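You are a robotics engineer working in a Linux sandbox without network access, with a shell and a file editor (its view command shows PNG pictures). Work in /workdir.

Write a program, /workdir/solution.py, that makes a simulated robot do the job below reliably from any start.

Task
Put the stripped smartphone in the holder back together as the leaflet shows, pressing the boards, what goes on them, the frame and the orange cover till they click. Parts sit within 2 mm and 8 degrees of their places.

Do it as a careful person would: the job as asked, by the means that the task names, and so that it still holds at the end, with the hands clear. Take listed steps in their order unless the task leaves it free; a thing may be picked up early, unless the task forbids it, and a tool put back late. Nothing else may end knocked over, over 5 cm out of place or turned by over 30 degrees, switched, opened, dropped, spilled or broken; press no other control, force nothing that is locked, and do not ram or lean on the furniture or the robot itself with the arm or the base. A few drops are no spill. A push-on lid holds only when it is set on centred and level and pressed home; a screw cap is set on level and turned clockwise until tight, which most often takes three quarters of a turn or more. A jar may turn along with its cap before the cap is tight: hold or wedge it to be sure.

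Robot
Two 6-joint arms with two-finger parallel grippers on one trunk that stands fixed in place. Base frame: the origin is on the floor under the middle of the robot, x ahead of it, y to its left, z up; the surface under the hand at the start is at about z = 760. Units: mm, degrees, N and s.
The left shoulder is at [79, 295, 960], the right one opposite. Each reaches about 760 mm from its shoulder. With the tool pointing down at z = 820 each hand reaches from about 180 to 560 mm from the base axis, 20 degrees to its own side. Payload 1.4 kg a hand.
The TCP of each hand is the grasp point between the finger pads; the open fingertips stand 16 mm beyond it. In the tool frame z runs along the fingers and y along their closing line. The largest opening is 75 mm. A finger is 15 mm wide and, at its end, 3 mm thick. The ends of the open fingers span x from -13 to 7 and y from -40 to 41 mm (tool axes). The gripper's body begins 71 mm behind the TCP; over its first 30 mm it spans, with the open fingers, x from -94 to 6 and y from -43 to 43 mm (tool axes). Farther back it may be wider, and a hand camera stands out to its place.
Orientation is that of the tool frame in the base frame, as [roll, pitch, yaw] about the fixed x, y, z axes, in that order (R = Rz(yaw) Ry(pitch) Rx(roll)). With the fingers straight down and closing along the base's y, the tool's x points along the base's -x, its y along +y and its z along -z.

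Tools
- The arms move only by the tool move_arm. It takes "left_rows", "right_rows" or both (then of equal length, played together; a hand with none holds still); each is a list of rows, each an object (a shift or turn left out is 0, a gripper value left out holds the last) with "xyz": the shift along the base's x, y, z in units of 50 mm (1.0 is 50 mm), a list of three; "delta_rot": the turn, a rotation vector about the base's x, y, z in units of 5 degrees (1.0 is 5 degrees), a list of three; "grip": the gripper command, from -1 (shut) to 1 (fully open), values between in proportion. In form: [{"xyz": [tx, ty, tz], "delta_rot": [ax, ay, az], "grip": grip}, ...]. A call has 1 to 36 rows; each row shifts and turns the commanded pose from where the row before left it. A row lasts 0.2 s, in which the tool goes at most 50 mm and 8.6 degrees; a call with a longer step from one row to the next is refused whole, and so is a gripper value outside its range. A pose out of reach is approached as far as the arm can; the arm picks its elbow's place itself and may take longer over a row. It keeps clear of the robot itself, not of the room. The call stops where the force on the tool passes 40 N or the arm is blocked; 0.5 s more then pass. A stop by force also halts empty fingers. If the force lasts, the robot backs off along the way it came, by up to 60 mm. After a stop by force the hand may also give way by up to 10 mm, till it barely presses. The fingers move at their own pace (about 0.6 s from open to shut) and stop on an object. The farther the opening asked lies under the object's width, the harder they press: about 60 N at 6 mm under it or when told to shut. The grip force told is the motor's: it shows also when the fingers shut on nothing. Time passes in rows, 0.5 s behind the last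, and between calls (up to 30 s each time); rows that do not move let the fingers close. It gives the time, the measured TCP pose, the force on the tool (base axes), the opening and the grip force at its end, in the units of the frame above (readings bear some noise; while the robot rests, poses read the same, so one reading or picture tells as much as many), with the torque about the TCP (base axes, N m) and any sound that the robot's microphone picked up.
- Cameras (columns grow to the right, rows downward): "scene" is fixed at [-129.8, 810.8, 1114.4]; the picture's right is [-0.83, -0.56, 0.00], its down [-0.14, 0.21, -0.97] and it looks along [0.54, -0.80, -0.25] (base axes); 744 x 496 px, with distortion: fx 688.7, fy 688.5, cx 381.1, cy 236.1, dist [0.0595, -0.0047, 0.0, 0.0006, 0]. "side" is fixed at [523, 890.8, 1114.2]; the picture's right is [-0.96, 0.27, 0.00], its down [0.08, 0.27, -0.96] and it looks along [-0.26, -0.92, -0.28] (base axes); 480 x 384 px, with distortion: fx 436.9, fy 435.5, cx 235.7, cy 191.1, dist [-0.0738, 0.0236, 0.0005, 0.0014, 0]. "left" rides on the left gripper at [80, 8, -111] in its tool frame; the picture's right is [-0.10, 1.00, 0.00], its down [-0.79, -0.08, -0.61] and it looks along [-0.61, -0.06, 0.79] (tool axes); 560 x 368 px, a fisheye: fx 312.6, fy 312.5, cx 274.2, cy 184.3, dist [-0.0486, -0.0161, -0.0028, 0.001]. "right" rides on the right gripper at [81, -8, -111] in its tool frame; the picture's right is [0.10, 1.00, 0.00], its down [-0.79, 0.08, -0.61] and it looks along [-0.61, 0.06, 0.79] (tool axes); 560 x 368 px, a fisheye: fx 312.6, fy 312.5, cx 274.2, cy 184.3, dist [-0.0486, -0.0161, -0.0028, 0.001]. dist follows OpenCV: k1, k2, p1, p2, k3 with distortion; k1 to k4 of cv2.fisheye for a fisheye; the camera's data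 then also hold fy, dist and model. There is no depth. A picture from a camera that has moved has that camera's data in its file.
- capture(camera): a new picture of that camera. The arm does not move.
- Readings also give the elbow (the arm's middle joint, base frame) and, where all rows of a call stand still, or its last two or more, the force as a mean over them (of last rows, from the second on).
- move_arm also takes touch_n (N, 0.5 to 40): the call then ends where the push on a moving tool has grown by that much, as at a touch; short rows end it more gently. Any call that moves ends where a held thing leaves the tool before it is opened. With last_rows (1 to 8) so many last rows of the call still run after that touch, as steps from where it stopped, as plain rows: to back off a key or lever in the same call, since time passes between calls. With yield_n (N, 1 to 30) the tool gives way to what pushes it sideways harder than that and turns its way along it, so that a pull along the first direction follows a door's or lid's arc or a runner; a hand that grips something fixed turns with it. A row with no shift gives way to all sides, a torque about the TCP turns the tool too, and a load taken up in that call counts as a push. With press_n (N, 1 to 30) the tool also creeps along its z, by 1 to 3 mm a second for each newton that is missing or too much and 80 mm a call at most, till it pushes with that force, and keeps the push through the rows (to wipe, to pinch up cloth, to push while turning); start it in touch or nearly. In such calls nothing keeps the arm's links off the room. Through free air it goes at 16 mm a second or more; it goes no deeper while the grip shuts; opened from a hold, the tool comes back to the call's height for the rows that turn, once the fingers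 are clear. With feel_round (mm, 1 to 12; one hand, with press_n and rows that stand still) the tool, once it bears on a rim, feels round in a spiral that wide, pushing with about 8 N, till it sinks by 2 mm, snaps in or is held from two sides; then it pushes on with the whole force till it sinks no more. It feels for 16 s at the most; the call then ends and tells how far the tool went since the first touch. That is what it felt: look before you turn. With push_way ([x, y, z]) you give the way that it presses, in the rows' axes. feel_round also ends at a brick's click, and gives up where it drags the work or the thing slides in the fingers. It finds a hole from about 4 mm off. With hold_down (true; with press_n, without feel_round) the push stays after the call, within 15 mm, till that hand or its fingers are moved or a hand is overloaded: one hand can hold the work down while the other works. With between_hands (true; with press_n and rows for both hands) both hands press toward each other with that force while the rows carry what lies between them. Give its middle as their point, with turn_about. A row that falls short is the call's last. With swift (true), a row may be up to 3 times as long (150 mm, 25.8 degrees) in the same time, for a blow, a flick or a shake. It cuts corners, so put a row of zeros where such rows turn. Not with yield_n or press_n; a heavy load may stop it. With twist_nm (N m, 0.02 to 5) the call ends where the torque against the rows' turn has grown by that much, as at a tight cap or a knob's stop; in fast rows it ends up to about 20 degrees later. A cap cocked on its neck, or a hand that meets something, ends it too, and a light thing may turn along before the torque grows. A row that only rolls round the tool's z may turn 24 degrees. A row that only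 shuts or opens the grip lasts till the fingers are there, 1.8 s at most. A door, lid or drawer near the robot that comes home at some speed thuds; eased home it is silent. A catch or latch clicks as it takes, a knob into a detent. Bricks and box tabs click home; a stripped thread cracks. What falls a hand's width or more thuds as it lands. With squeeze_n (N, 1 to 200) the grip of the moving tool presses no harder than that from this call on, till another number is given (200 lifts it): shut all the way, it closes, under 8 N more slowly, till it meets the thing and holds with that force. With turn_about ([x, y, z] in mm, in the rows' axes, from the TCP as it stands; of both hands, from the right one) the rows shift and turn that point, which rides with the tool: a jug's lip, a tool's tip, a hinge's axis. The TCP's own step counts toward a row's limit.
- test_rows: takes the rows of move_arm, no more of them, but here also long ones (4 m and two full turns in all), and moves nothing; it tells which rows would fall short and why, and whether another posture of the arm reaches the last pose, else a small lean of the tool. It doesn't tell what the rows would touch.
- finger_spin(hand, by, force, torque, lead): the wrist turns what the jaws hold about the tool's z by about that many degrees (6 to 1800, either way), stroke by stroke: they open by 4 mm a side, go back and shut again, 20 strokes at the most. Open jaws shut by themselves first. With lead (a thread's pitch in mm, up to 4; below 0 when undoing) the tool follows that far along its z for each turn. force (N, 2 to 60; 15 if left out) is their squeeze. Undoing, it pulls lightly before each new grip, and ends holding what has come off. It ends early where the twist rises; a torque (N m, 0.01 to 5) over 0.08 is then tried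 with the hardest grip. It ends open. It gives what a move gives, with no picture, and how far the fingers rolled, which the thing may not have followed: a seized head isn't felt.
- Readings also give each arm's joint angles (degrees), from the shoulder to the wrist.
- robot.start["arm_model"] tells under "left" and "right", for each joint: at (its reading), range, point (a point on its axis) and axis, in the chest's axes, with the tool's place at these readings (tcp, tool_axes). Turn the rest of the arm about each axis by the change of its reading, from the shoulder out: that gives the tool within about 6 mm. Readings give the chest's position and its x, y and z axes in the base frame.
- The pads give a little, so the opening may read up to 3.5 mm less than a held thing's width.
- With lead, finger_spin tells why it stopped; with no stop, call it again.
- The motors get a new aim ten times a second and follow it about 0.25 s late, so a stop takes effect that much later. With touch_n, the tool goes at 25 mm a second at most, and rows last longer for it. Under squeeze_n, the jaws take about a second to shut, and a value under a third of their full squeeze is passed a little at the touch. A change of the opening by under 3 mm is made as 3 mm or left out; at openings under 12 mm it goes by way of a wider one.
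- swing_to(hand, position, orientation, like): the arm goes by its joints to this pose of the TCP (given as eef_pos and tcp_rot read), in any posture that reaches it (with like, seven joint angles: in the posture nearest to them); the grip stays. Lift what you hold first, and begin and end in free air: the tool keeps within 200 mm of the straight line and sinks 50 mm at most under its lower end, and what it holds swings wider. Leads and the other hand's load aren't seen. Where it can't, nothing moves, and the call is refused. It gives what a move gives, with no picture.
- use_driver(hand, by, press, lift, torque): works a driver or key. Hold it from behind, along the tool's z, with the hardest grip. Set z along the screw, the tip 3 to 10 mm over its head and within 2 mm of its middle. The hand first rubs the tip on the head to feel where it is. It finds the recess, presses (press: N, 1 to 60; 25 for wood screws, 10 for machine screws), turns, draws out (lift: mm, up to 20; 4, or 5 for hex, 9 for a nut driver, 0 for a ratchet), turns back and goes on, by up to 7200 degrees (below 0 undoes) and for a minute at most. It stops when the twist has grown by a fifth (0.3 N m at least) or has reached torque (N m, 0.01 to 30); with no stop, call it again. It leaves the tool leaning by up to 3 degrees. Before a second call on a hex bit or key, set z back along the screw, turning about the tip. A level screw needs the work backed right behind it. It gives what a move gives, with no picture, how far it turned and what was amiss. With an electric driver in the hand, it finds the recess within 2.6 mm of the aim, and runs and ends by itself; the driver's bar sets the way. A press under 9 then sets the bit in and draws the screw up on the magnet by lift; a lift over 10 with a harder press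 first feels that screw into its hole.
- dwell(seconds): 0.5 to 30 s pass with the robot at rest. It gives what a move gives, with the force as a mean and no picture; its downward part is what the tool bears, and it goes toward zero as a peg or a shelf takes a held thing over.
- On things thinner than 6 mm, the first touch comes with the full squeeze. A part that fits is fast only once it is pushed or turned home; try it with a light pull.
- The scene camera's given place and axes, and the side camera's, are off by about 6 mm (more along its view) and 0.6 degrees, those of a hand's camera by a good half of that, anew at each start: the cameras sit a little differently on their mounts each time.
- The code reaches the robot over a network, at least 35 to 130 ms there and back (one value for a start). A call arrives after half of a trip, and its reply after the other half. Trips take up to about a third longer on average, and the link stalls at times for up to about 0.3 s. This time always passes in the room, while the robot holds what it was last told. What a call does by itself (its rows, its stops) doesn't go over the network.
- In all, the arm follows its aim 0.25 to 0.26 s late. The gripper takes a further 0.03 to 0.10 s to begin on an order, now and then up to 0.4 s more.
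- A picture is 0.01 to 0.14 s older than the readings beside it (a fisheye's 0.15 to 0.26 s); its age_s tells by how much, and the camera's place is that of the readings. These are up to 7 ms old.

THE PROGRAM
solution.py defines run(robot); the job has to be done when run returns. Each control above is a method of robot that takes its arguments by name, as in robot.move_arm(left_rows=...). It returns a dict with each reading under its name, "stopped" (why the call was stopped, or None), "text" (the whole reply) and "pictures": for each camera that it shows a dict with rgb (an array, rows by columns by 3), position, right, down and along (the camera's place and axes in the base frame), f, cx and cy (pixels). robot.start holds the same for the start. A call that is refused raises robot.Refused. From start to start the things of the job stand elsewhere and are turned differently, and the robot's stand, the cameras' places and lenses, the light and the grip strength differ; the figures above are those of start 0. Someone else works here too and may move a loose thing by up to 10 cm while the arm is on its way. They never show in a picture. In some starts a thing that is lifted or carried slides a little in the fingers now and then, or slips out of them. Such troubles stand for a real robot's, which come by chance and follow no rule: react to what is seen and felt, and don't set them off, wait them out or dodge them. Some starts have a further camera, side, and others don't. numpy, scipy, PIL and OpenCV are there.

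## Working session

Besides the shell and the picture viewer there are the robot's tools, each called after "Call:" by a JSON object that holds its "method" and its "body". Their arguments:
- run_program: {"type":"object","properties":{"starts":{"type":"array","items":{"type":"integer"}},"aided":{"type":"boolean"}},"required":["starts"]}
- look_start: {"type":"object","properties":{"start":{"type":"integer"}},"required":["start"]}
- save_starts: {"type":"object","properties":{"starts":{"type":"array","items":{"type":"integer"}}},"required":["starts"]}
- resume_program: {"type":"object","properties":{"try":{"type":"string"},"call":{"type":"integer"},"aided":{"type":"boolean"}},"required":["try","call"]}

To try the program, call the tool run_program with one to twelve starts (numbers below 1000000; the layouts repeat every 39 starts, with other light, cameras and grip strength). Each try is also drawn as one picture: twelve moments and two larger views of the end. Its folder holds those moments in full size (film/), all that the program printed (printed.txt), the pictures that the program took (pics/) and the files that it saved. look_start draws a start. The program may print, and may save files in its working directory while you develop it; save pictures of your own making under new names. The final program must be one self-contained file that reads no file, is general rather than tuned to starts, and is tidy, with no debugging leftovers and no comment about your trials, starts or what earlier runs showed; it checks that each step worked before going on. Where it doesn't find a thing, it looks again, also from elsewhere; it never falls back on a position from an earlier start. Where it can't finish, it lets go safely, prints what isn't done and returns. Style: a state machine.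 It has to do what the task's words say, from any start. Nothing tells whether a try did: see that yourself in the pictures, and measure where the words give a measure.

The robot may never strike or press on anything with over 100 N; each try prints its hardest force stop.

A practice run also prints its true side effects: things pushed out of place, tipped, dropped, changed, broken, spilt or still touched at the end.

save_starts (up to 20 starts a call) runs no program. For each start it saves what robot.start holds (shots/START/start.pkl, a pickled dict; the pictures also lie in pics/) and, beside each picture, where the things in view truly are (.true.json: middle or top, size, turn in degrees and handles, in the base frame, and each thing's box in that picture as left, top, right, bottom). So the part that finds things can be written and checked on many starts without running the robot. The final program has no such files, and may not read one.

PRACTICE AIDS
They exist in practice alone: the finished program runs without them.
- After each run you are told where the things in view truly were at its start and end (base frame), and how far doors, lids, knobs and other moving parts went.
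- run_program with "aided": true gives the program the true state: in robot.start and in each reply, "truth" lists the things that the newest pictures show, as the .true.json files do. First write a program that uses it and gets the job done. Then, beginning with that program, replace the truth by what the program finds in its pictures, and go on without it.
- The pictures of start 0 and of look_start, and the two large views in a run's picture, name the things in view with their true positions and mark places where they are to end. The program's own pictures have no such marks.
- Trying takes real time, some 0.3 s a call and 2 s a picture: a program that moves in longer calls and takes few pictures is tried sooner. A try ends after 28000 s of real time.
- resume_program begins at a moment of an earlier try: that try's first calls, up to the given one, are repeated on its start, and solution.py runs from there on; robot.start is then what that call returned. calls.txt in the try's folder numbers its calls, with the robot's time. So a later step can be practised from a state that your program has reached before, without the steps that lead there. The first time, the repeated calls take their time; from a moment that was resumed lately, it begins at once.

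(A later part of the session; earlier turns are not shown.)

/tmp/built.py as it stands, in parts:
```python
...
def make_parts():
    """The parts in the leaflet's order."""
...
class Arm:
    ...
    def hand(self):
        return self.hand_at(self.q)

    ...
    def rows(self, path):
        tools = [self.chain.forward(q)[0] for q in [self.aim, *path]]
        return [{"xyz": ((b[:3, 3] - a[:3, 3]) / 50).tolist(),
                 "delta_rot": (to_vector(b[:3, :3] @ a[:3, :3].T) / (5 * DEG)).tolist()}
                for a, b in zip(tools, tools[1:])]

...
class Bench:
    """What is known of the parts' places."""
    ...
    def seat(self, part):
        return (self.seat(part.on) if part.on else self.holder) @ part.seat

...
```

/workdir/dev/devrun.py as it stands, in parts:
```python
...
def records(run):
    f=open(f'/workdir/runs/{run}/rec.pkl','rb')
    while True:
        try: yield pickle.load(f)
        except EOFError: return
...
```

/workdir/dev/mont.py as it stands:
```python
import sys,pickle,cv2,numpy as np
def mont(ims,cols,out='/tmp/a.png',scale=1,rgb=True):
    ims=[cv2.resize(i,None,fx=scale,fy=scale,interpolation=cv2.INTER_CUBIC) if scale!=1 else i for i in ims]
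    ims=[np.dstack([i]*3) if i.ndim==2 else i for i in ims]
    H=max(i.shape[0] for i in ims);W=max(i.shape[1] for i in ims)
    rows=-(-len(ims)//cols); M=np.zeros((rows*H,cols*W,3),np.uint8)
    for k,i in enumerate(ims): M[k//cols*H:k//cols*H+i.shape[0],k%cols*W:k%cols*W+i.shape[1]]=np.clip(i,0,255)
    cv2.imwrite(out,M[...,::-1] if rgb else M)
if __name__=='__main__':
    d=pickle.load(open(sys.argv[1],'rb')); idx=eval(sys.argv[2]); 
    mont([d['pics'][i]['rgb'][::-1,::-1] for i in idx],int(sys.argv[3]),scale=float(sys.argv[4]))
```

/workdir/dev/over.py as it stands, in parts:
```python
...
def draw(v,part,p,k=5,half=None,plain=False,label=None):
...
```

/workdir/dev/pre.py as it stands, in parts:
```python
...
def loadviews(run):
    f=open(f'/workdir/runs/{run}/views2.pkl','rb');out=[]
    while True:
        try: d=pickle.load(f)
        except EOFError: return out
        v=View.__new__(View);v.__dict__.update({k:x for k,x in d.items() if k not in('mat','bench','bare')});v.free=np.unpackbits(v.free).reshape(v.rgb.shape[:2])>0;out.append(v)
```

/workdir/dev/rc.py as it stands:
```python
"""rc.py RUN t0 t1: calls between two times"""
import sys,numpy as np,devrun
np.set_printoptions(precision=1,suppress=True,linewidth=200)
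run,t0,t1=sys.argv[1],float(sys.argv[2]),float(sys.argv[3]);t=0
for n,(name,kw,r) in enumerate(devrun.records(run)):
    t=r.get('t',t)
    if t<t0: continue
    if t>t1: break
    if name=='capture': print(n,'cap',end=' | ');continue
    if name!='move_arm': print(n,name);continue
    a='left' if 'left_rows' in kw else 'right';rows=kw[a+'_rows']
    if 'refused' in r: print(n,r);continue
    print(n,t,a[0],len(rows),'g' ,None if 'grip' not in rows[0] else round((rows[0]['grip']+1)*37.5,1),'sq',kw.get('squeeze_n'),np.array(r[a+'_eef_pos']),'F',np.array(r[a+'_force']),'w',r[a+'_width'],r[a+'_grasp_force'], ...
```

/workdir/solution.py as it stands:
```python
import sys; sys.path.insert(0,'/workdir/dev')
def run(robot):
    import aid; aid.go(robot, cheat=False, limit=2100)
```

View /tmp/a.png

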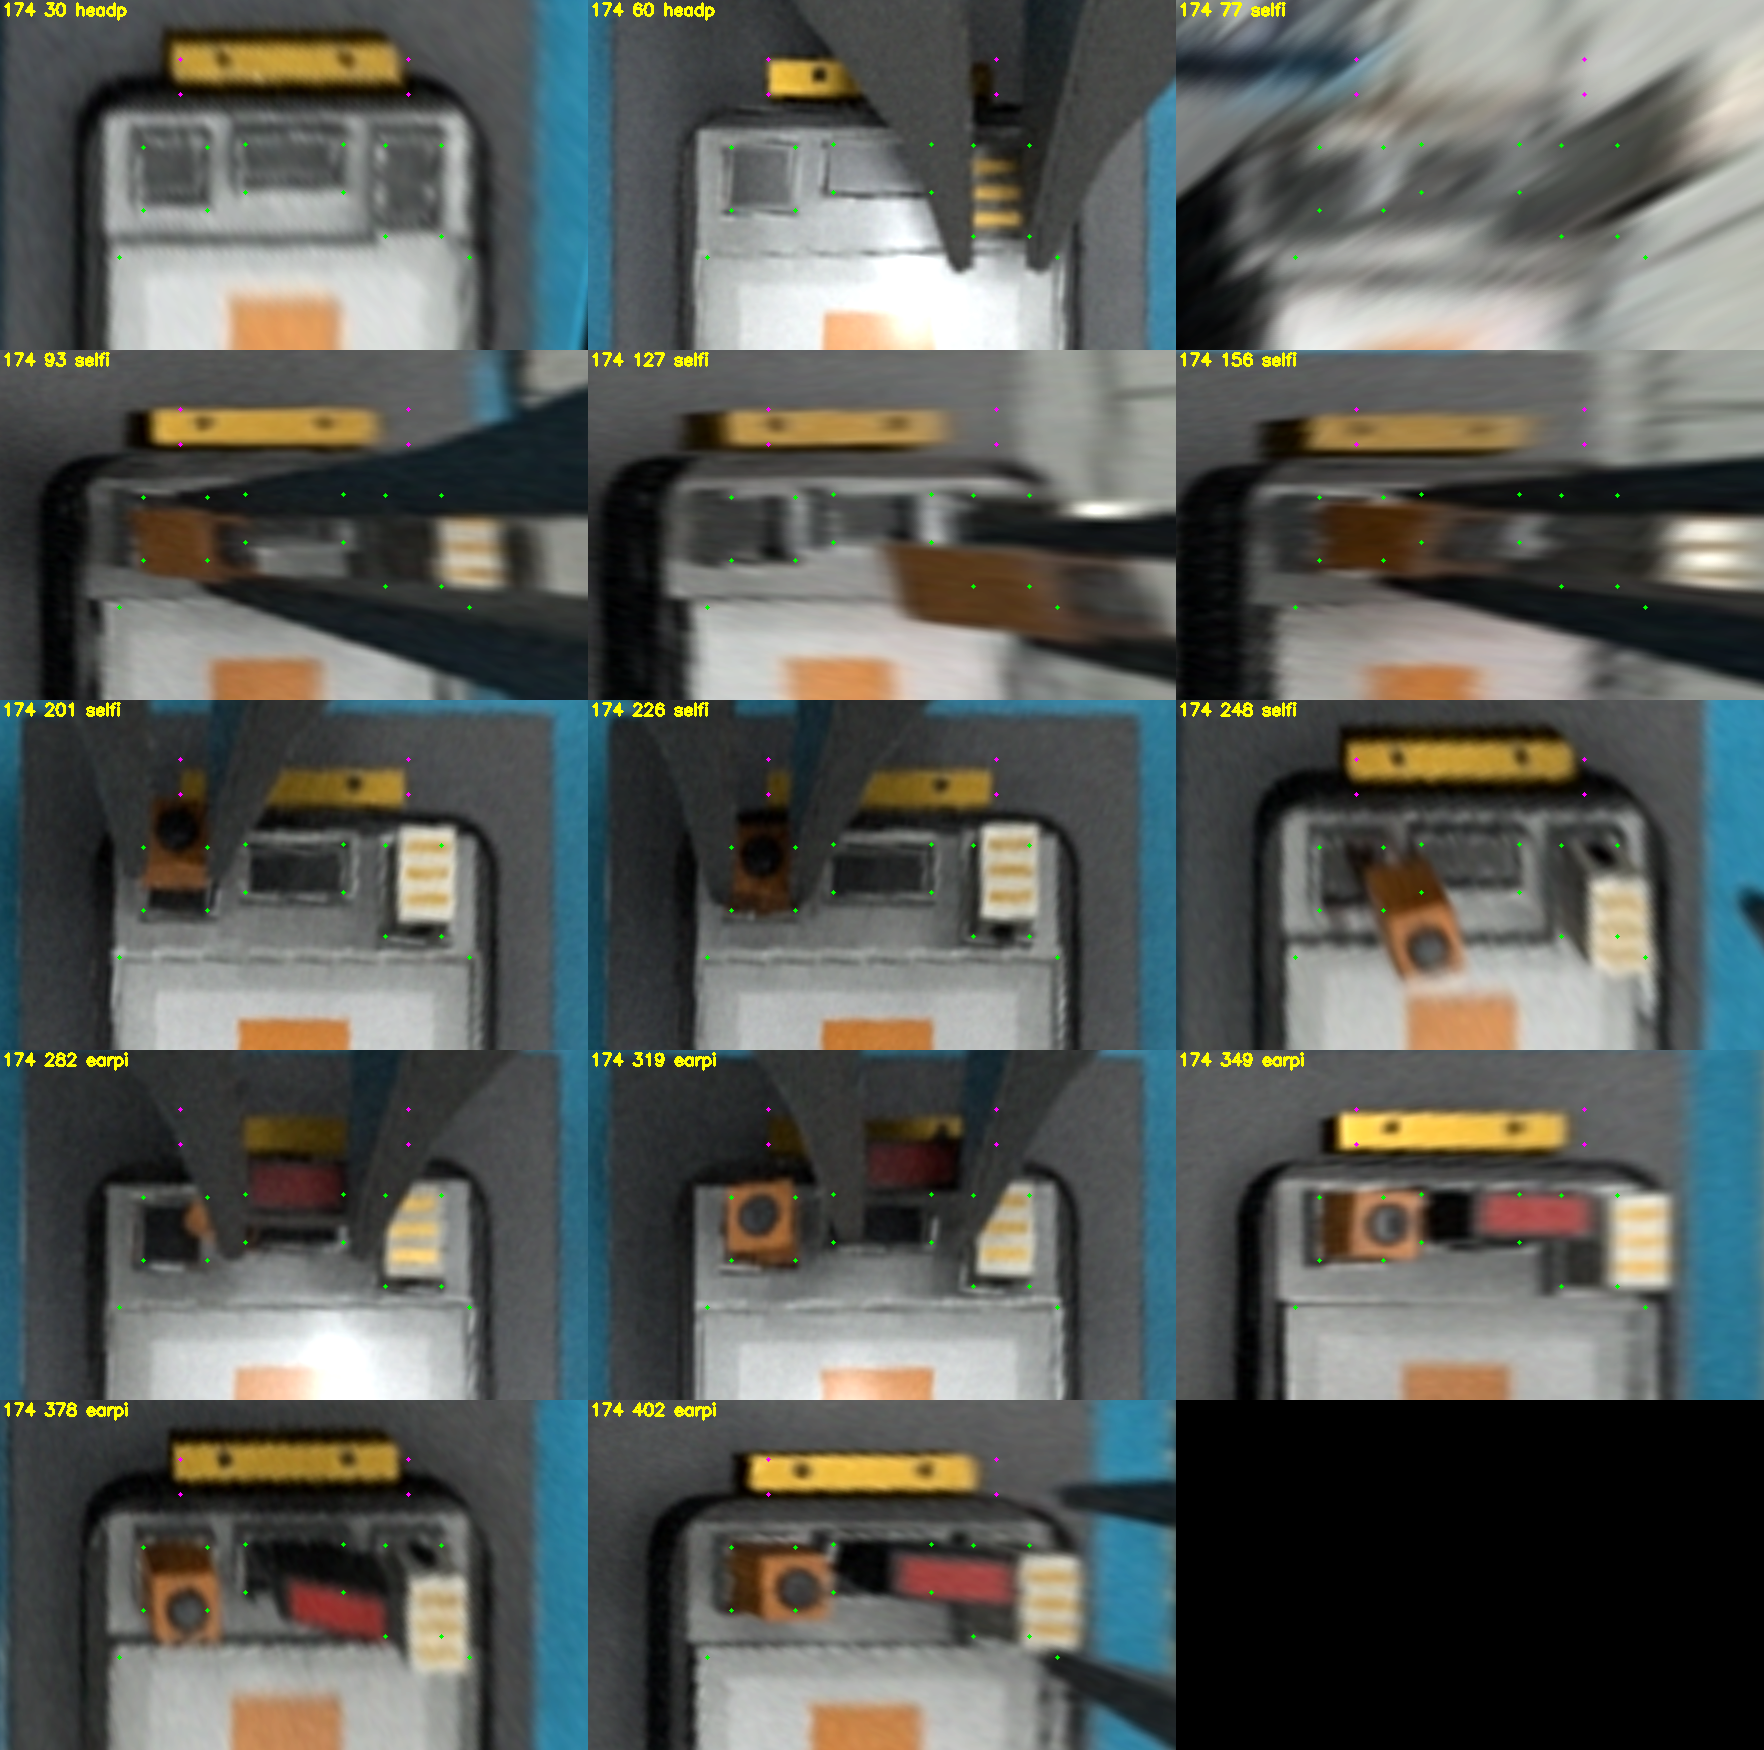

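```bash
cd /workdir/dev; cat over.py; python - <<'E'
from pre import *
print([(v.n,v.tag[1][:4]) for v in loadviews('029_start174') if 215<v.n<410])
E
python rc.py 029_start174 330 340 | cut -c1-60;python rc.py 029_start174 492 502 | cut -c1-60
```

```text
"""over.py RUN partprefix [indices] [-p]: overlays of fitted part edges on the kept views"""
from pre import *
from mont import mont
def draw(v,part,p,k=5,half=None,plain=False,label=None):
    c=v.pixels(apply(p,part.middle));half=half or int(max(30,part.radius*2.6))
    M=np.array([[k,0,k*(half-c[0])],[0,k,k*(half-c[1])]],float)
    im=cv2.warpAffine(v.rgb,M,(int(2*half*k),)*2,flags=cv2.INTER_CUBIC);im=np.clip(im*1.3,0,255).astype(np.uint8)
    if not plain:
        E=part.edges_from(apply(inverse(p),v.camera[:3,3]));px=v.pixels(apply(p,E[:,:3]));ok=v.shows(px)
        sight=unit(apply(inverse(p),v.camera[:3,3])-E[:,:3]);ok&=((sight*E[:,12:15]).sum(1)>.03)|((sight*E[:,15:18]).sum(1)>.03)
        for u in px[ok]@M[:,:2].T+M[:,2]: cv2.circle(im,tuple(int(round(x)) for x in u),1,(0,255,0),-1)
    for ax,col in((np.array([0,part.half[1]+4,part.height]),(255,0,255)),):
        u=v.pixels(apply(p,ax))@M[:,:2].T+M[:,2];cv2.circle(im,tuple(int(x) for x in u),3,col,-1)
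    im=im[::-1,::-1].copy();cv2.putText(im,str(label or v.n),(3,14),0,.5,(255,255,0),1)
    return im
if __name__=='__main__':
    plain='-p' in sys.argv;A=[a for a in sys.argv if a!='-p'];ims=[]
    for run in A[1].split(','):
        part=[p for p in make_parts() if p.name.startswith(A[2])][0]
        V=[v for v in loadviews(run) if v.tag[1]==part.name and hasattr(v,'part')]
        idx=eval(A[3]) if len(A)>3 else range(len(V))
        ims+=[draw(V[i],part,V[i].part,5 if part.radius<20 else 2.5 if part.radius<50 else 1.5,plain=plain) for i in idx if i<len(V)]
    mont(ims,max(1,1800//ims[0].shape[1]))
[(216, 'self'), (223, 'self'), (226, 'self'), (232, 'self'), (234, 'self'), (236, 'self'), (246, 'self'), (248, 'self'), (250, 'self'), (259, 'self'), (261, 'self'), (263, 'earp'), (265, 'earp'), (267, 'earp'), (269, 'earp'), (272, 'earp'), (276, 'earp'), (278, 'earp'), (282, 'earp'), (284, 'earp'), (295, 'earp'), (301, 'earp'), (313, 'earp'), (319, 'earp'), (328, 'earp'), (338, 'earp'), (341, 'earp'), (347, 'earp'), (349, 'earp'), (351, 'earp'), (363, 'earp'), (365, 'earp'), (367, 'earp'), (378, 'earp'), (380, 'earp'), (382, 'earp'), (398, 'earp'), (400, 'earp'), (402, 'earp'), (406, 'earp')]
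229 331.0 l 3 g 11.6 sq 10 [543.3  39.4 811.8] F [ 3.  -0.4 
230 333.3 l 8 g None sq None [542.9  40.5 822.8] F [ 3.7 -1.
231 335.5 l 7 g 52.9 sq 45 [545.1  39.6 830.2] F [ 3.1 -1.7 
232 cap | 233 339.5 l 16 g 75.0 sq None [527.3  38.2 840.9] 
234 cap | 
344 492.4 l 3 g 16.4 sq 10 [558.8  39.1 811.1] F [-3.1  1.5 
345 494.6 l 8 g None sq None [559.   39.1 829.5] F [-8.6  3.
346 496.8 l 7 g 55.6 sq 45 [560.3  39.4 830.8] F [-4.7  1.3 
347 cap | 348 501.2 l 17 g 75.0 sq None [544.4  39.6 838.8] 
349 cap | 
```

```bash
cd /workdir/dev; cat > ov.py <<'E'
"""ov.py RUN n n .. [RUN n ..]: plain and overlaid zooms of the views with these call numbers"""
from over import *
PT={p.name:p for p in make_parts()};ims=[]
for a in sys.argv[1:]:
    if 'start' in a: V={v.n:v for v in loadviews(a)};continue
    v=V[int(a)];p=PT[v.tag[1]];pose_=getattr(v,'part',Bench().seat(p));k=150/int(max(30,p.radius*2.6))
    ims+=[draw(v,p,pose_,k,plain=True),draw(v,p,pose_,k)]
mont(ims,6)
E
python ov.py 029_start174 232 234 246 248 259 261 347 349 363 365 378 380
```

```text
(no output)
```

View /tmp/a.png

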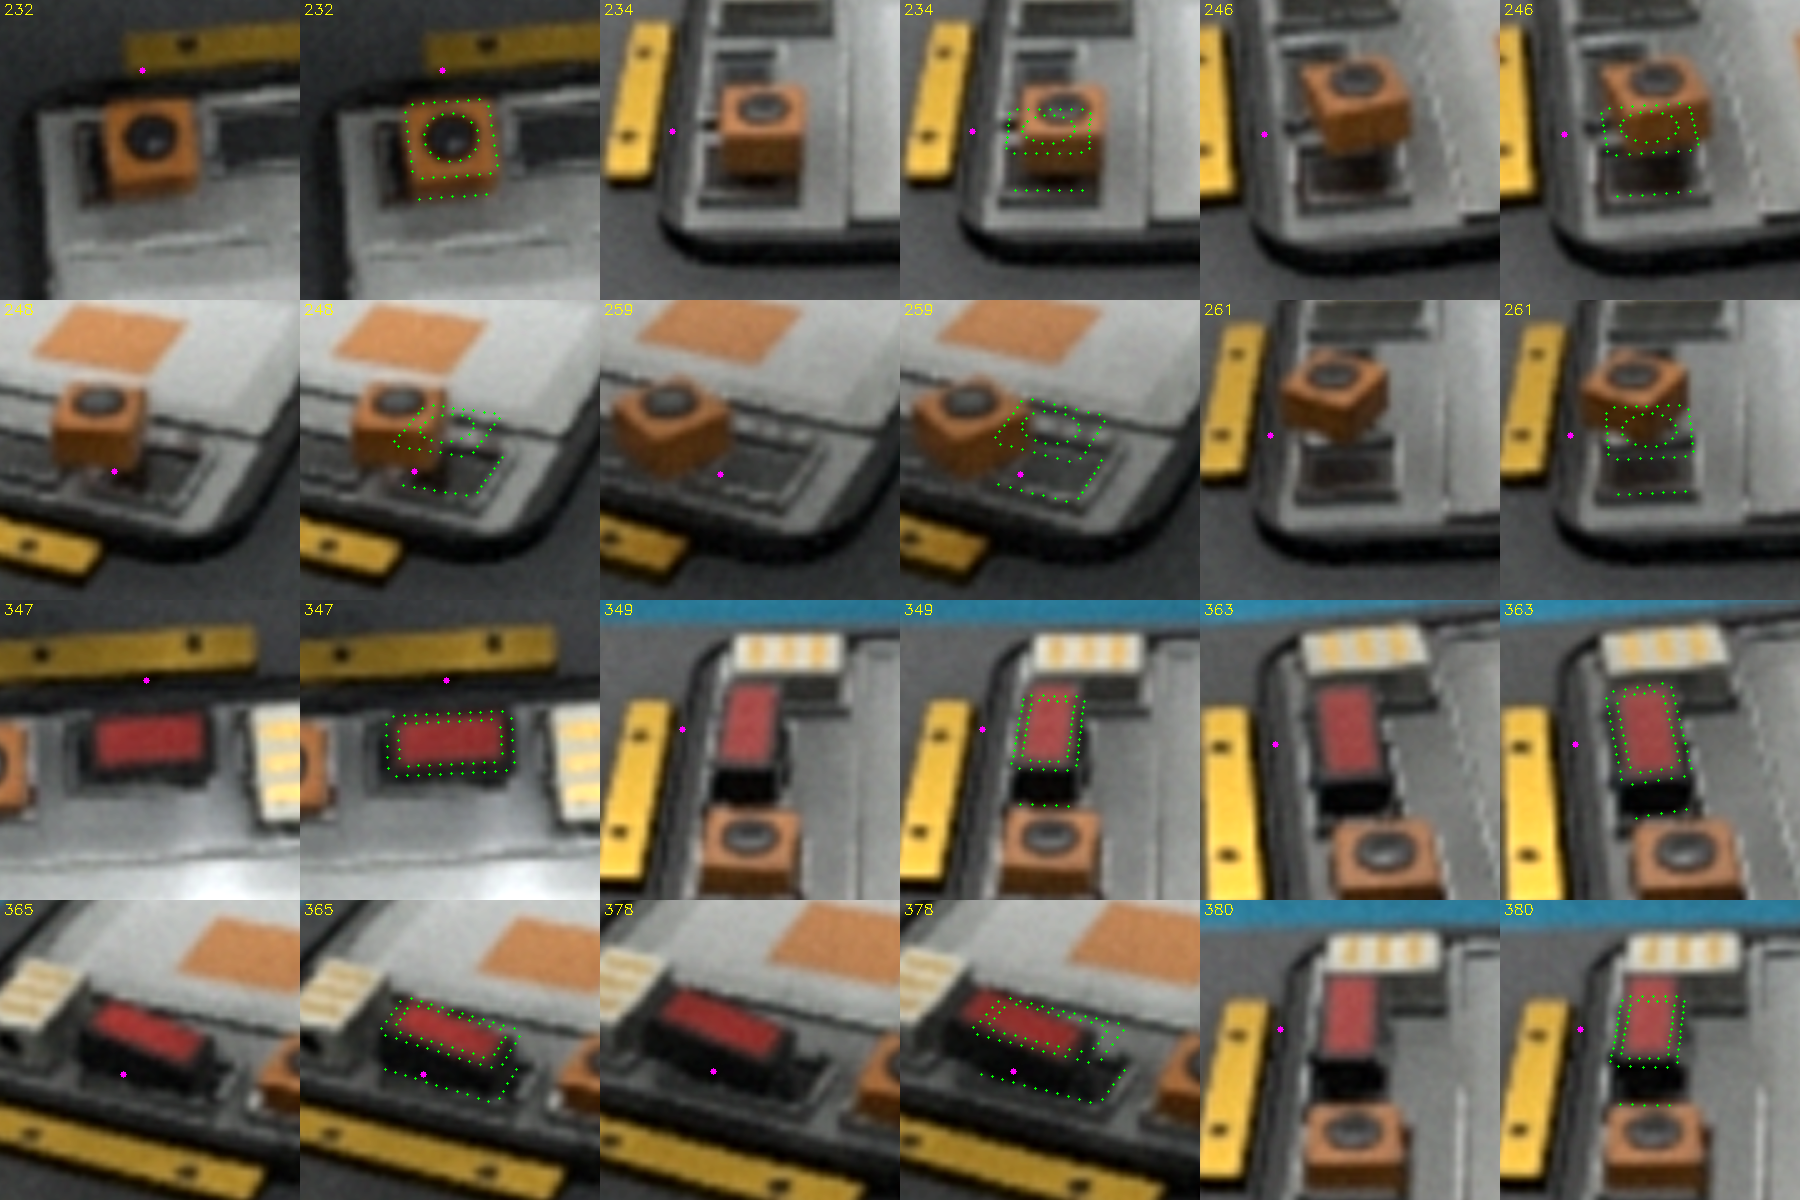

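```bash
cd /workdir/dev; f(){ ./lg $1 "$2" $3 | grep -vE "near share|opened|== PLAN|spot|examined|held share|found|bench share" | cut -c1-110; echo ----; }; f 029_start192 'INSERT head' 215
```

```text
== INSERT headphone module t 137.2
 q [26.52 65.08 45.82 32.72 104.83 24.89]
 landed 3 [-0.51 -0.06 3.83] -> [0.69 -0.63 1.03] yaw 0.6
 dragged 0 [-0.11 0.4 0.62 1.14 2. 3.33]
 dragged 1 [-1.41 -0.58 -0.15 0.39 2.67 3.16]
 cornered [-1. 1.] [-1.19 -0.35 0.35] yaw 0.6
 level [2.02 0.01 -0.09 -1.1 -0.09 0.24]
 landed 5 [0.03 -0.65 2.76] -> [-0.23 -0.95 0.99] yaw -0.5
 dragged 1 [0.73 2.1 ]
 dragged 0 [1.16 1.28 2.8 ]
 cornered [-1. -1.] [0.31 -0.04 0.58] yaw -0.9
 level [1.69 -0.52 0.09 0.62 -0.92 0.32]
== CHECK headphone module t 200.1
 check share 0.68 like 0.72 [0.49 0.13 1.26 -0.88 -15.47 -1.19]
== RUB headphone module t 205.7
 rubbed [-1. -0.08] [-1.7 -0.41 -1.52]
 rubbed [-1. -0.08] [-2.22 -0.9 -2.02]
 rubbed [-1. -0.08] [-2.49 -1.31 -2.02]
 rubbed [-1. -0.08] [-4.41 -0.97 -2.62]
== CHECK headphone module t 220.9
 check share 0.82 like 0.83 [-0.92 0.16 0.08 0.28 -1.49 0.93]
 hold ('left', 1, 0, 4) -0.6 (0, 0) False
== PICK selfie camera t 226.3
 at grasp 8 [-0.45 0.3 -0.4 0.77 0.25 0.35] [7.91 60.58 63.17 17.74 94.69 11.1 ]
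 shut -1.3 out 3.2 3.0
== INSERT selfie camera t 248.3
 q [27.9 55.24 65.92 23.24 105.93 25.89]
 landed 8 [0.69 0.27 4.01] -> [3.11 -0.49 1.81] yaw 0.7
 landed 5 [-0.34 0.4 4.73] -> [2.45 -0.19 2.31] yaw 0.8
 dragged 0 [-1.64 -1.16 -0.4 0.13 1.06 2.25]
 dragged 1 [0.39 2.53]
 cornered [-1. 1.] [0.37 -0.06 0.09] yaw 0.7
 level [1.89 0.2 -0.62 -0.9 -0.55 0.27]
== CHECK selfie camera t 297.6
 check share 0.47 like 0.25 [-0.46 0.47 1.42 1.89 7.8 2.02]
== RUB selfie camera t 303.1
 rubbed [1. -0.7] [0.74 -2.42 -1.31]
 rubbed [1. -0.7] [2.35 -4.72 -0.35]
== CHECK selfie camera t 313.5
 check share 0.57 like 0.20 [-0.58 0.2 -1.06 3.54 -7.39 3.69]
== RUB selfie camera t 318.6
 rubbed [0.83 -1. ] [-2.18 -3.19 -3.67]
== CHECK selfie camera t 329.1
 check share 0.55 like 0.17 [-1.63 0.73 0.01 2.5 7.68 2.05]
== RUB selfie camera t 334.3
 rubbed [1. -0.43] [-1.36 0. -3.43]
 rubbed [1. -0.43] [-0.08 -0.95 -3.04]
 rubbed [1. -0.43] [5.86 -3.69 0.1 ]
== CHECK selfie camera t 349.0
 check share 0.57 like 0.16 [-1.96 2.13 0.17 -4.69 0.38 1.43]
== RUB selfie camera t 354.8
 rubbed [1. -0.99] [0.07 -1.45 -1.11]
 rubbed [1. -0.99] [4.61 -5.97 0.9 ]
== CHECK selfie camera t 376.4
 check share 0.57 like 0.17 [-0.3 1.37 -1.49 2.39 -7.45 3.1 ]
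 hold ('left', 1, 0, 3) 10.6 (0, 0) [-170. -60. 0. 0. 0. 0.]
== PICK selfie camera t 381.7
== EXAMINE selfie camera t 387.5
 not here [-18.77 59.4 20.28]
== SURVEY selfie camera t 398.0
== EXAMINE selfie camera t 434.0
 not here [-9.33 -85.63 2.5 ]
SKIP selfie camera
 hold ('right', 1, 0, 0) -7.3 (0, 0) [-170. -60. 0. 0. 0. 0.]
== PICK earpiece t 477.2
 at grasp 10 [0.16 0.14 -0.88 0.04 0.1 1.36] [14.3 64.18 50.39 62.39 89.36 -19.57]
 shut -1.25 out 1.56 3.0
== LAY_DOWN earpiece t 503.5
 hold ('left', 1, 0, 4) -0.7 (0, 0) False
== PICK earpiece t 517.6
 at grasp 3 [1.01 0.58 -0.53 0.39 -0.02 0.74] [50.31 49.98 81.76 20.87 117.41 46.89]
 shut -1.25 out 2.29 3.0
== INSERT earpiece t 542.0
 q [26.98 58.58 57.68 26.9 105.32 25.54]
 landed 8 [0.76 -0.32 5.13] -> [3.25 -0.28 2.9 ] yaw 0.6
 landed 10 [-2.24 0.67 2.8 ] -> [-1.79 1. 1.83] yaw 0.4
 dragged 0 [1.38]
 dragged 1 [1.59]
 cornered [-1. 1.] [-0.28 -0.7 1.82] yaw 0.5
 level [-0.36 0.89 0.94 -0.95 0.51 -0.08]
== CHECK earpiece t 588.4
 check share 0.55 like 0.56 [-1.35 -0.68 1.86 -3.97 4.4 -1.43]
== RUB earpiece t 594.3
 rubbed [1. 0.49] [-0.7 7.7 -4.1]
== CHECK earpiece t 604.7
 check share 0.38 like 0.46 [1.36 0.88 -0.36 4.95 7.87 2.56]
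== RUB earpiece t 610.1
 rubbed [-0.85 -1. ] [-2.24 -3.05 -1.76]
== CHECK earpiece t 628.2
 check share 0.38 like 0.42 [-1.05 -0.27 -0.77 6.65 0.66 4. ]
 hold ('right', 1, 0, 4) -0.7 (0, 0) False
== PICK vibration motor t 634.1
 at grasp 7 [0.64 0.58 1.28 0.2 -0.02 -0.08] [51.14 59.95 63.11 15.65 97.4 9.24]
 shut -1.15 out 2.19 3.0
== INSERT vibration motor t 661.0
 q [26.26 58.71 56.58 25.78 104.81 19.84]
 landed 7 [0.07 0.29 4.06] -> [2.07 0.76 0.4 ] yaw 0.3
 dragged 0 [-2.09 -1.5 -0.86 0. 0.21 1.06]
 dragged 1 [1.84]
 cornered [-1. 1.] [-1.74 0.33 -0.23] yaw 0.7
 landed 1 [0.17 -0.42 3.83] -> [-1.39 -1.79 0.21] yaw -0.6
 dragged 1 [3.32]
 dragged 0 [-0.38 -0.02 0.86 1.59 2.52 3.13]
 cornered [-1. -1.] [-0.46 -0.18 -0.28] yaw -0.7
 level [0.6 -0.08 0.09 0.74 0.37 -0.07]
== CHECK vibration motor t 723.2
 check share 0.79 like 0.82 [-0.71 0.2 0.26 -1.37 -1.23 0. ]
 hold ('right', 1, 0, 4) -1.5 (6.75, -7.9) False
== PICK charging board t 728.9
 at grasp 3 [-0.78 -0.08 1.49 0.24 0.1 -0.23] [16.54 57.85 66.14 15.95 100.02 12.04]
 shut -1.2 out 2.34 2.7
== INSERT charging board t 748.5
 q [25.93 54.5 66.75 20.74 104.92 19.76]
 landed 3 [0.29 -0.46 3.12] -> [0.3 -0.32 0.32] yaw -0.0
 dragged 0 [-2.62 -1.35 0.53 1.26 1.83 2.27]
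 dragged 1 [2.25]
 cornered [1. -1.] [0.44 0.57 0.05] yaw -0.4
 level [1.02 -0.57 0.45 0.41 0.04 -0.38]
 pressed [-1.3 -0.7 4.2] True [0.04 2.48 -1.78]
== CHECK charging board t 785.2
 hold ('left', 1, 0, 4) 1.5 (-23.3, 0.1) False
== PICK logic board t 785.2
 at grasp 2 [-0.36 -0.41 -0.33 1.02 -0.47 0.62] [19.92 51.92 78.34 11.89 101.27 19.71]
 shut -1.2 out 3.58 3.4
== INSERT logic board t 810.3
 q [30.79 57.56 60. 27.73 107.35 28.59]
 landed 4 [0.63 -0.45 3.1 ] -> [1.61 -3.13 0.51] yaw -0.0
 landed 3 [-1.3 0.54 3.24] -> [-2.6 0.62 0.76] yaw -0.3
 landed 3 [0.69 0.22 4.02] -> [0.04 -0.85 -0.16] yaw -0.2
 dragged 0 [0.84 1.15 1.37 1.67 3.06]
 dragged 1 [-1.88 -1.06 -0.6 2.83]
 cornered [-1. 1.] [-1.23 -0.04 -0.8 ] yaw 0.3
 level [1.32 0.01 0.23 -0.81 -0.51 -0.15]
 pressed [-1.9 1.5 4.5] False [2.32 -0.5 -1.7 ]
 pressed [-8.2 5.4 2.4] False [1.68 -0.73 -1.98]
 landed 5 [0.42 -0.17 4.06] -> [-0.39 -0.59 0.27] yaw -0.1
 dragged 1 [0.07 1.22 3.86]
 dragged 0 [1.37]
 cornered [-1. -1.] [-0.73 1.13 0.13] yaw -0.3
 level [0.85 -0.41 -0.62 0.35 -0.7 0.15]
 pressed [-3.5 1.8 2.7] False [1.96 0.14 -1.75]
 pressed [-6.7 4. 4. ] False [2. 0.56 -2.27]
== CHECK logic board t 892.2
 check share 0.70 like 0.63 [-0.27 -0.16 1.28 -0.31 0.07 -1.68]
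== PRESS logic board t 899.7
 pressed [-4.7 2.6 0.4] True [2.31 -0.37 1.83]
== CHECK logic board t 916.1
 hold ('left', 1, 0, 4) 1.5 (0, 0) False
== PICK sim reader t 916.1
----
```

```bash
cd /workdir/dev; grep -l feel_round /workdir/runs/*/solution.py *.py 2>/dev/null | head -3; cat > ins.py <<'E'
"""ins.py RUN:part[:k] ..: for the k-th release of a part the last three views in the hand and the two of the check"""
from over import *
PT=make_parts();ims=[];last=None
for a in sys.argv[1:]:
    run,name,k=(a.split(':')+['0'])[:3]
    if run!=last: V=loadviews(run);last=run
    p=[q for q in PT if q.name.startswith(name)][0];W=[v for v in V if v.tag[1]==p.name];g=Bench().seat(p)
    I=[i for i in range(1,len(W)) if W[i].held is None and W[i-1].held is not None and np.linalg.norm((W[i-1].hand@W[i-1].held-g)[:2,3])<8][int(k)]
    for v in W[I-3:I+2]+W[I+1:I+2]:
        h=int(max(26,p.radius*2.3));ims.append(draw(v,p,g,150/h,h,plain=len(ims)%6<5,label=f'{run[-3:]} {v.n}')[:299,:299])
mont(ims,6)
E
python ins.py 029_start192:head 029_start192:self 029_start192:earp 029_start178:self 029_start180:self 029_start186:vib
```

```text
/workdir/runs/018_start32/solution.py
/workdir/runs/018_start4/solution.py
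```

View /tmp/a.png

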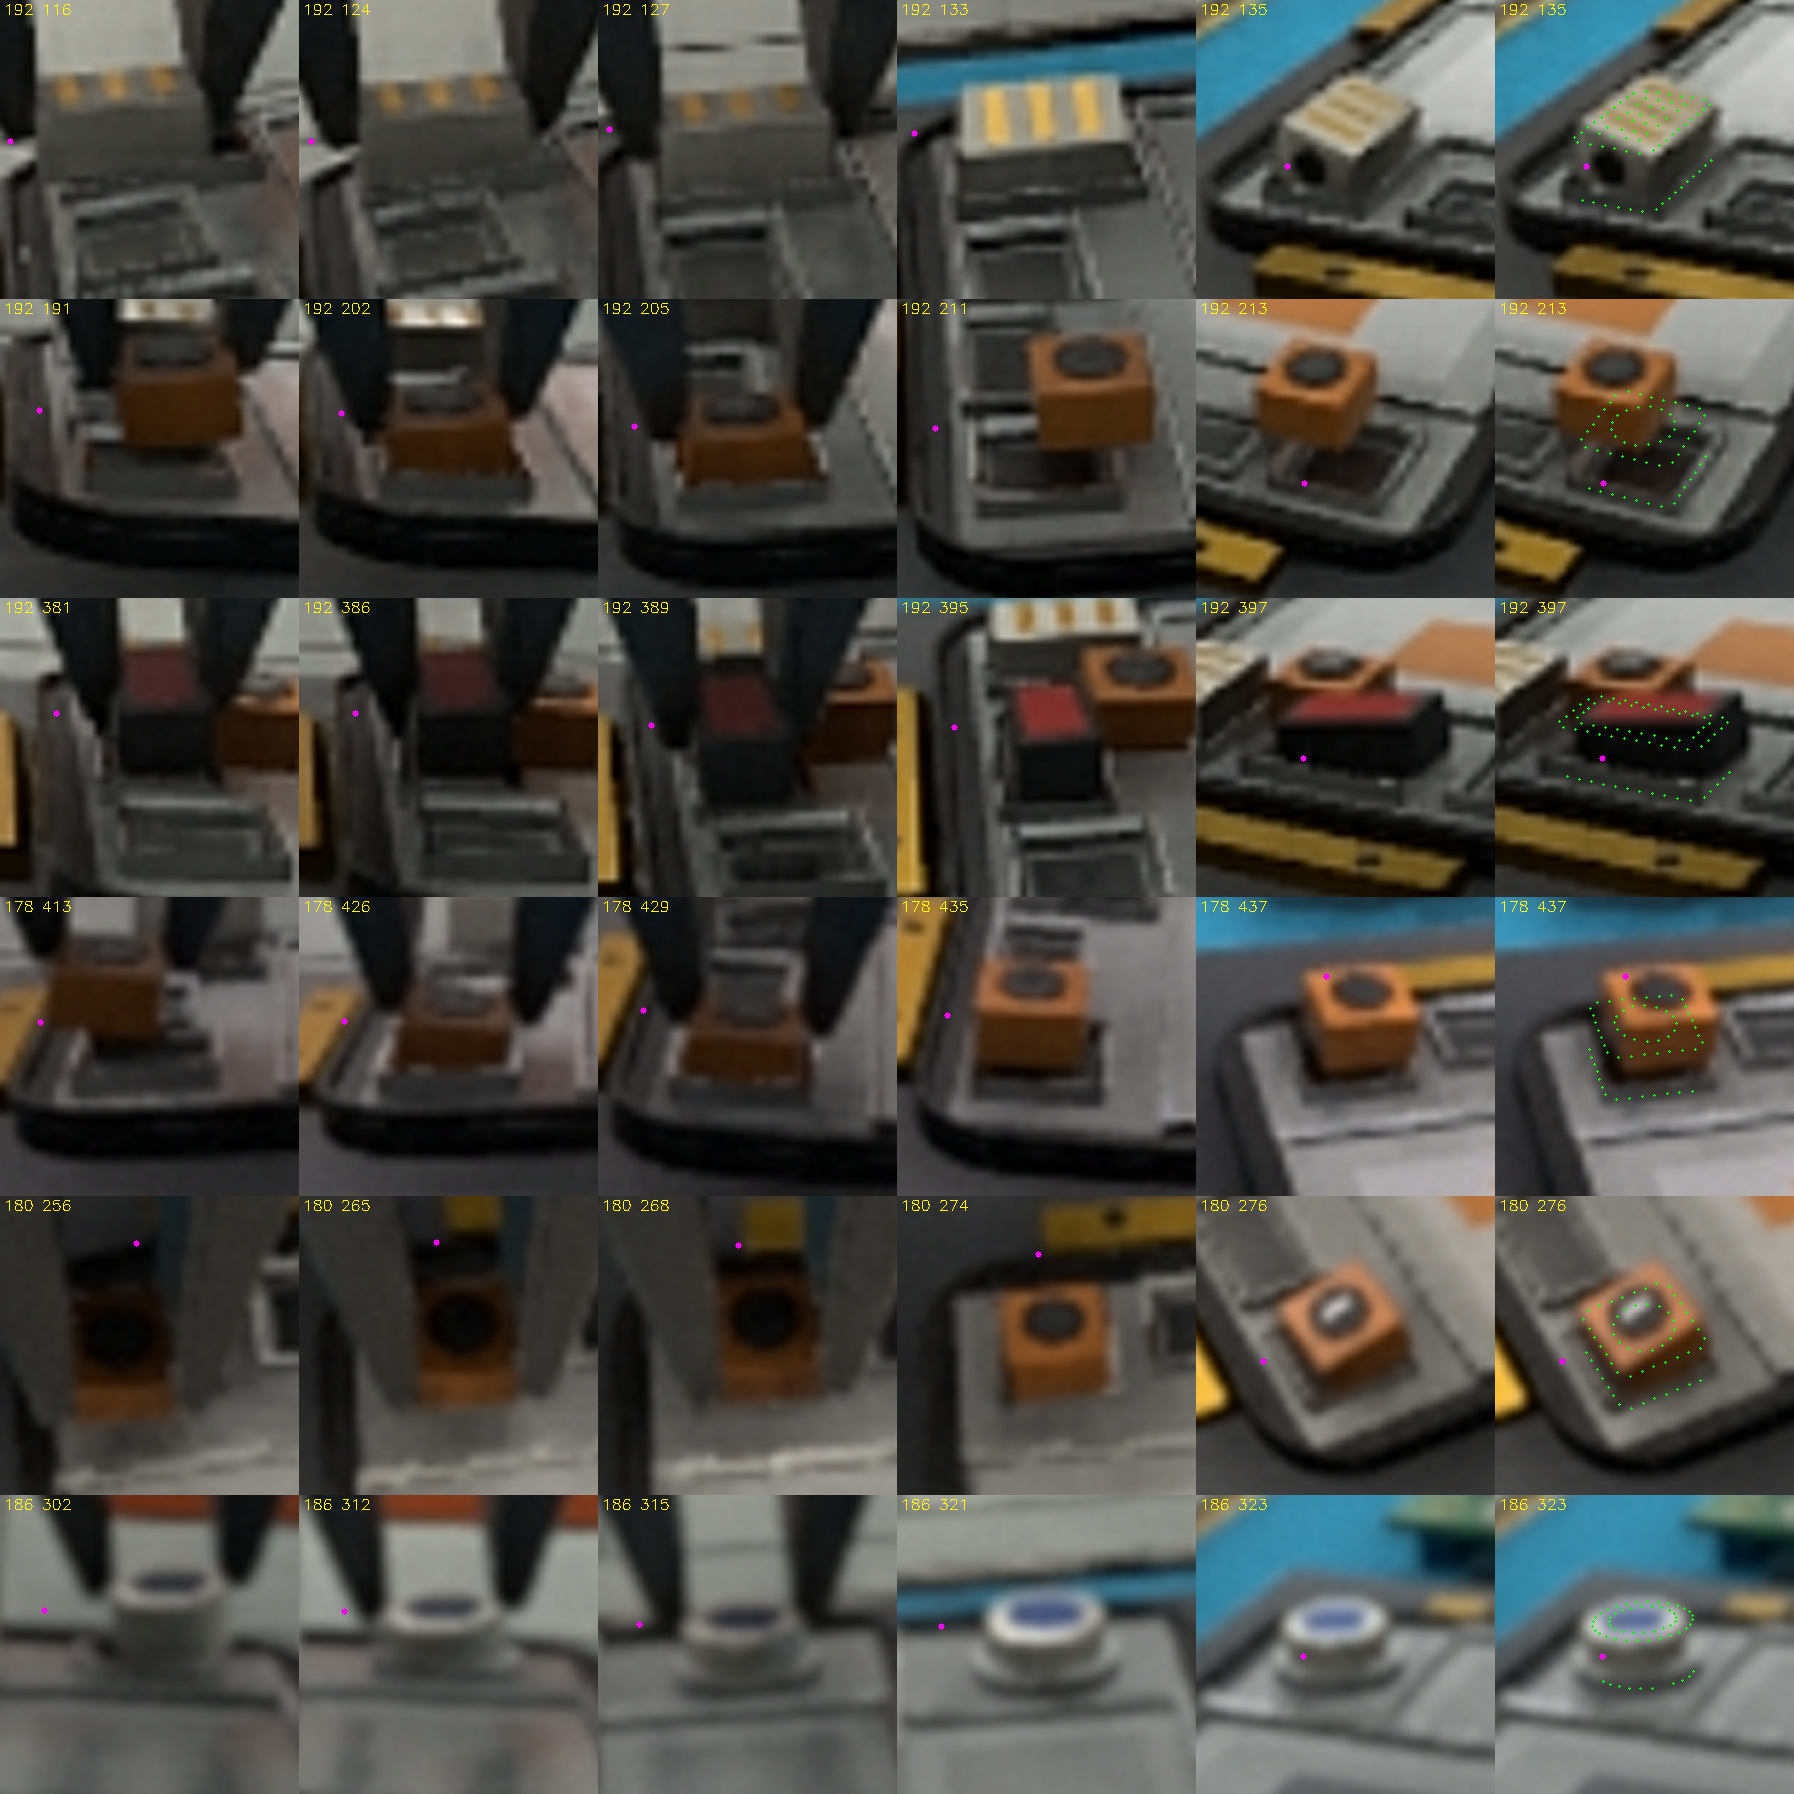

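```bash
cd /workdir/dev; cat > rn.py <<'E'
"""rn.py RUN n0 n1: calls by number, with the aim's summed shift"""
import sys,numpy as np,devrun
np.set_printoptions(precision=1,suppress=True,linewidth=200)
run,n0,n1=sys.argv[1],int(sys.argv[2]),int(sys.argv[3])
for n,(name,kw,r) in enumerate(devrun.records(run)):
    if n<n0: continue
    if n>n1: break
    if name!='move_arm': print(n,name[:3],end=' | ');continue
    a='left' if 'left_rows' in kw else 'right';rows=kw[a+'_rows']
    if 'refused' in r: print(n,r);continue
    print(n,r['t'],a[0],len(rows),'' if 'grip' not in rows[0] else f"g{(rows[0]['grip']+1)*37.5:.1f}",kw.get('squeeze_n',''),'d',50*np.sum([x['xyz'] for x in rows],0),np.array(r[a+'_eef_pos']),np.array(r[a+'_joint angles'])[[0,1,3,4,5,6]],'F',np.array(r[a+'_force']),'w',r[a+'_width'],r[a+'_grasp_force'],(r['stopped'] or '')[:70],r.get('heard') or '')
E
python rn.py 029_start192 203 211 | tr -s ' '; echo; python rn.py 029_start178 427 435| tr -s ' '; echo; python rn.py 029_start174 224 232| tr -s ' '
```

```text
203 290.1 l 5 d [ -8.5 3.8 -10.8] [590.4 50.9 804.5] [ 27.2 57.4 64.2 24.1 104.1 26.6] F [-2.9 0.2 6.5] w 7.8 44.7 
204 291.3 l 3 d [ 17.5 -19.2 12.5] [590.2 48.4 805. ] [ 27.5 57.5 63.9 24. 104.3 26.6] F [-5.8 2.5 7.7] w 7.8 44.9 
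205 cap | 206 293.0 l 4 d [20.2 -8.8 36.2] [595.4 47.5 811.6] [ 27.4 57.4 63. 24.1 104.3 26.6] F [ 5.8 -3.7 0. ] w 7.8 44.4 
207 294.2 l 3 d [ 5.2 -0.9 6.6] [596.5 47.7 812.4] [ 27.3 57.5 62.8 24.1 104.3 26.6] F [-8. 4. 0.7] w 7.8 44.2 
208 295.4 l 3 g11.6 10 d [0. 0. 0.] [597.4 47.1 813.7] [ 27.3 57.4 62.7 24. 104.3 26.6] F [-0.2 -0.1 0.2] w 11.8 0.0 
209 297.6 l 8 d [ 2. -0.3 20.1] [599.4 46.1 834. ] [ 27.3 56.2 60.4 27.2 104.3 26.6] F [-1.8 1.1 -0.2] w 11.8 0.0 
210 299.9 l 7 g52.9 45 d [0. 0. 0.] [600.2 45.6 834.6] [ 27.3 56.2 60.4 26.8 104.3 26.6] F [ 3.6 -2. -0.4] w 53.4 0.0 
211 cap | 
427 673.3 r 5 d [-7.1 -4.4 -9.2] [540.2 48. 805.1] [ 40. 64.1 50.3 35.4 112.3 31. ] F [-5.8 -3.2 5.4] w 7.8 43.3 
428 674.7 r 3 d [16.2 19.4 11.7] [540. 51.5 805.7] [ 40.3 64.1 50.3 35. 112.3 31.1] F [-5.7 -7.1 4.2] w 7.8 44.2 
429 cap | 430 676.5 r 4 d [15.3 11.8 35.4] [542. 52.6 810. ] [ 40.3 63.9 49.9 35. 112.4 31.1] F [6.1 6.6 1. ] w 7.8 44.1 
431 677.5 r 2 d [2. 1.1 4.3] [543.1 52.5 810.2] [ 40.2 64. 49.8 34.9 112.4 31.1] F [-1.6 -2.2 -1. ] w 7.8 44.1 
432 678.7 r 3 g11.6 10 d [0. 0. 0.] [543.9 53.1 810.4] [ 40.2 63.9 50. 34.4 112.4 31.1] F [ 3.1 3.3 -0.7] w 11.9 0.1 
433 680.9 r 8 d [ 2. 0.4 18.3] [545.7 53.8 834.5] [ 40.1 62.4 47.7 37.5 112.4 31.1] F [0.3 1. 0. ] w 11.9 0.1 
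434 683.1 r 7 g52.9 45 d [0. 0. 0.] [545.9 53.3 834.1] [ 40.1 62.4 47.8 37.4 112.4 31.1] F [ 0.5 0.3 -0.1] w 52.7 0.1 
435 cap | 
224 326.3 l 5 d [ 0.5 1.1 -6. ] [538.1 42.6 804.3] [ 24.9 70.5 33.7 74.7 93. 111.8] F [-2.4 0.6 4. ] w 7.8 44.3 
225 327.5 l 3 d [ 19.9 -16. 6.4] [540. 40.7 804.9] [ 25.1 71.2 32.2 75.1 93.3 112. ] F [0.3 1.1 4.7] w 7.8 44.9 
226 cap | 227 328.9 l 3 d [ 7.1 -5.9 25.2] [540.8 40.3 806.6] [ 25.1 70.9 32.4 74.9 93.2 112. ] F [ 7.1 -3.9 1.8] w 7.8 44.5 
228 329.8 l 1 d [ 0.8 -0.4 1.7] [541.9 39.7 810.5] [ 25.1 70.8 31.8 75.3 93.2 112. ] F [-9.6 5.9 -0.6] w 7.8 44.7 
229 331.0 l 3 g11.6 10 d [0. 0. 0.] [543.3 39.4 811.8] [ 25.1 70.8 31.5 75.3 93.3 112. ] F [ 3. -0.4 0. ] w 11.8 0.0 
230 333.3 l 8 d [ 2.8 -0.8 23.3] [542.9 40.5 822.8] [ 25. 72.8 25. 80.3 93.3 111.9] F [ 3.7 -1.7 -1. ] w 11.8 0.0 
231 335.5 l 7 g52.9 45 d [0. 0. 0.] [545.1 39.6 830.2] [ 25. 72.6 23.7 81. 93.4 111.9] F [ 3.1 -1.7 -0.2] w 52.5 0.1 
232 cap | 
```

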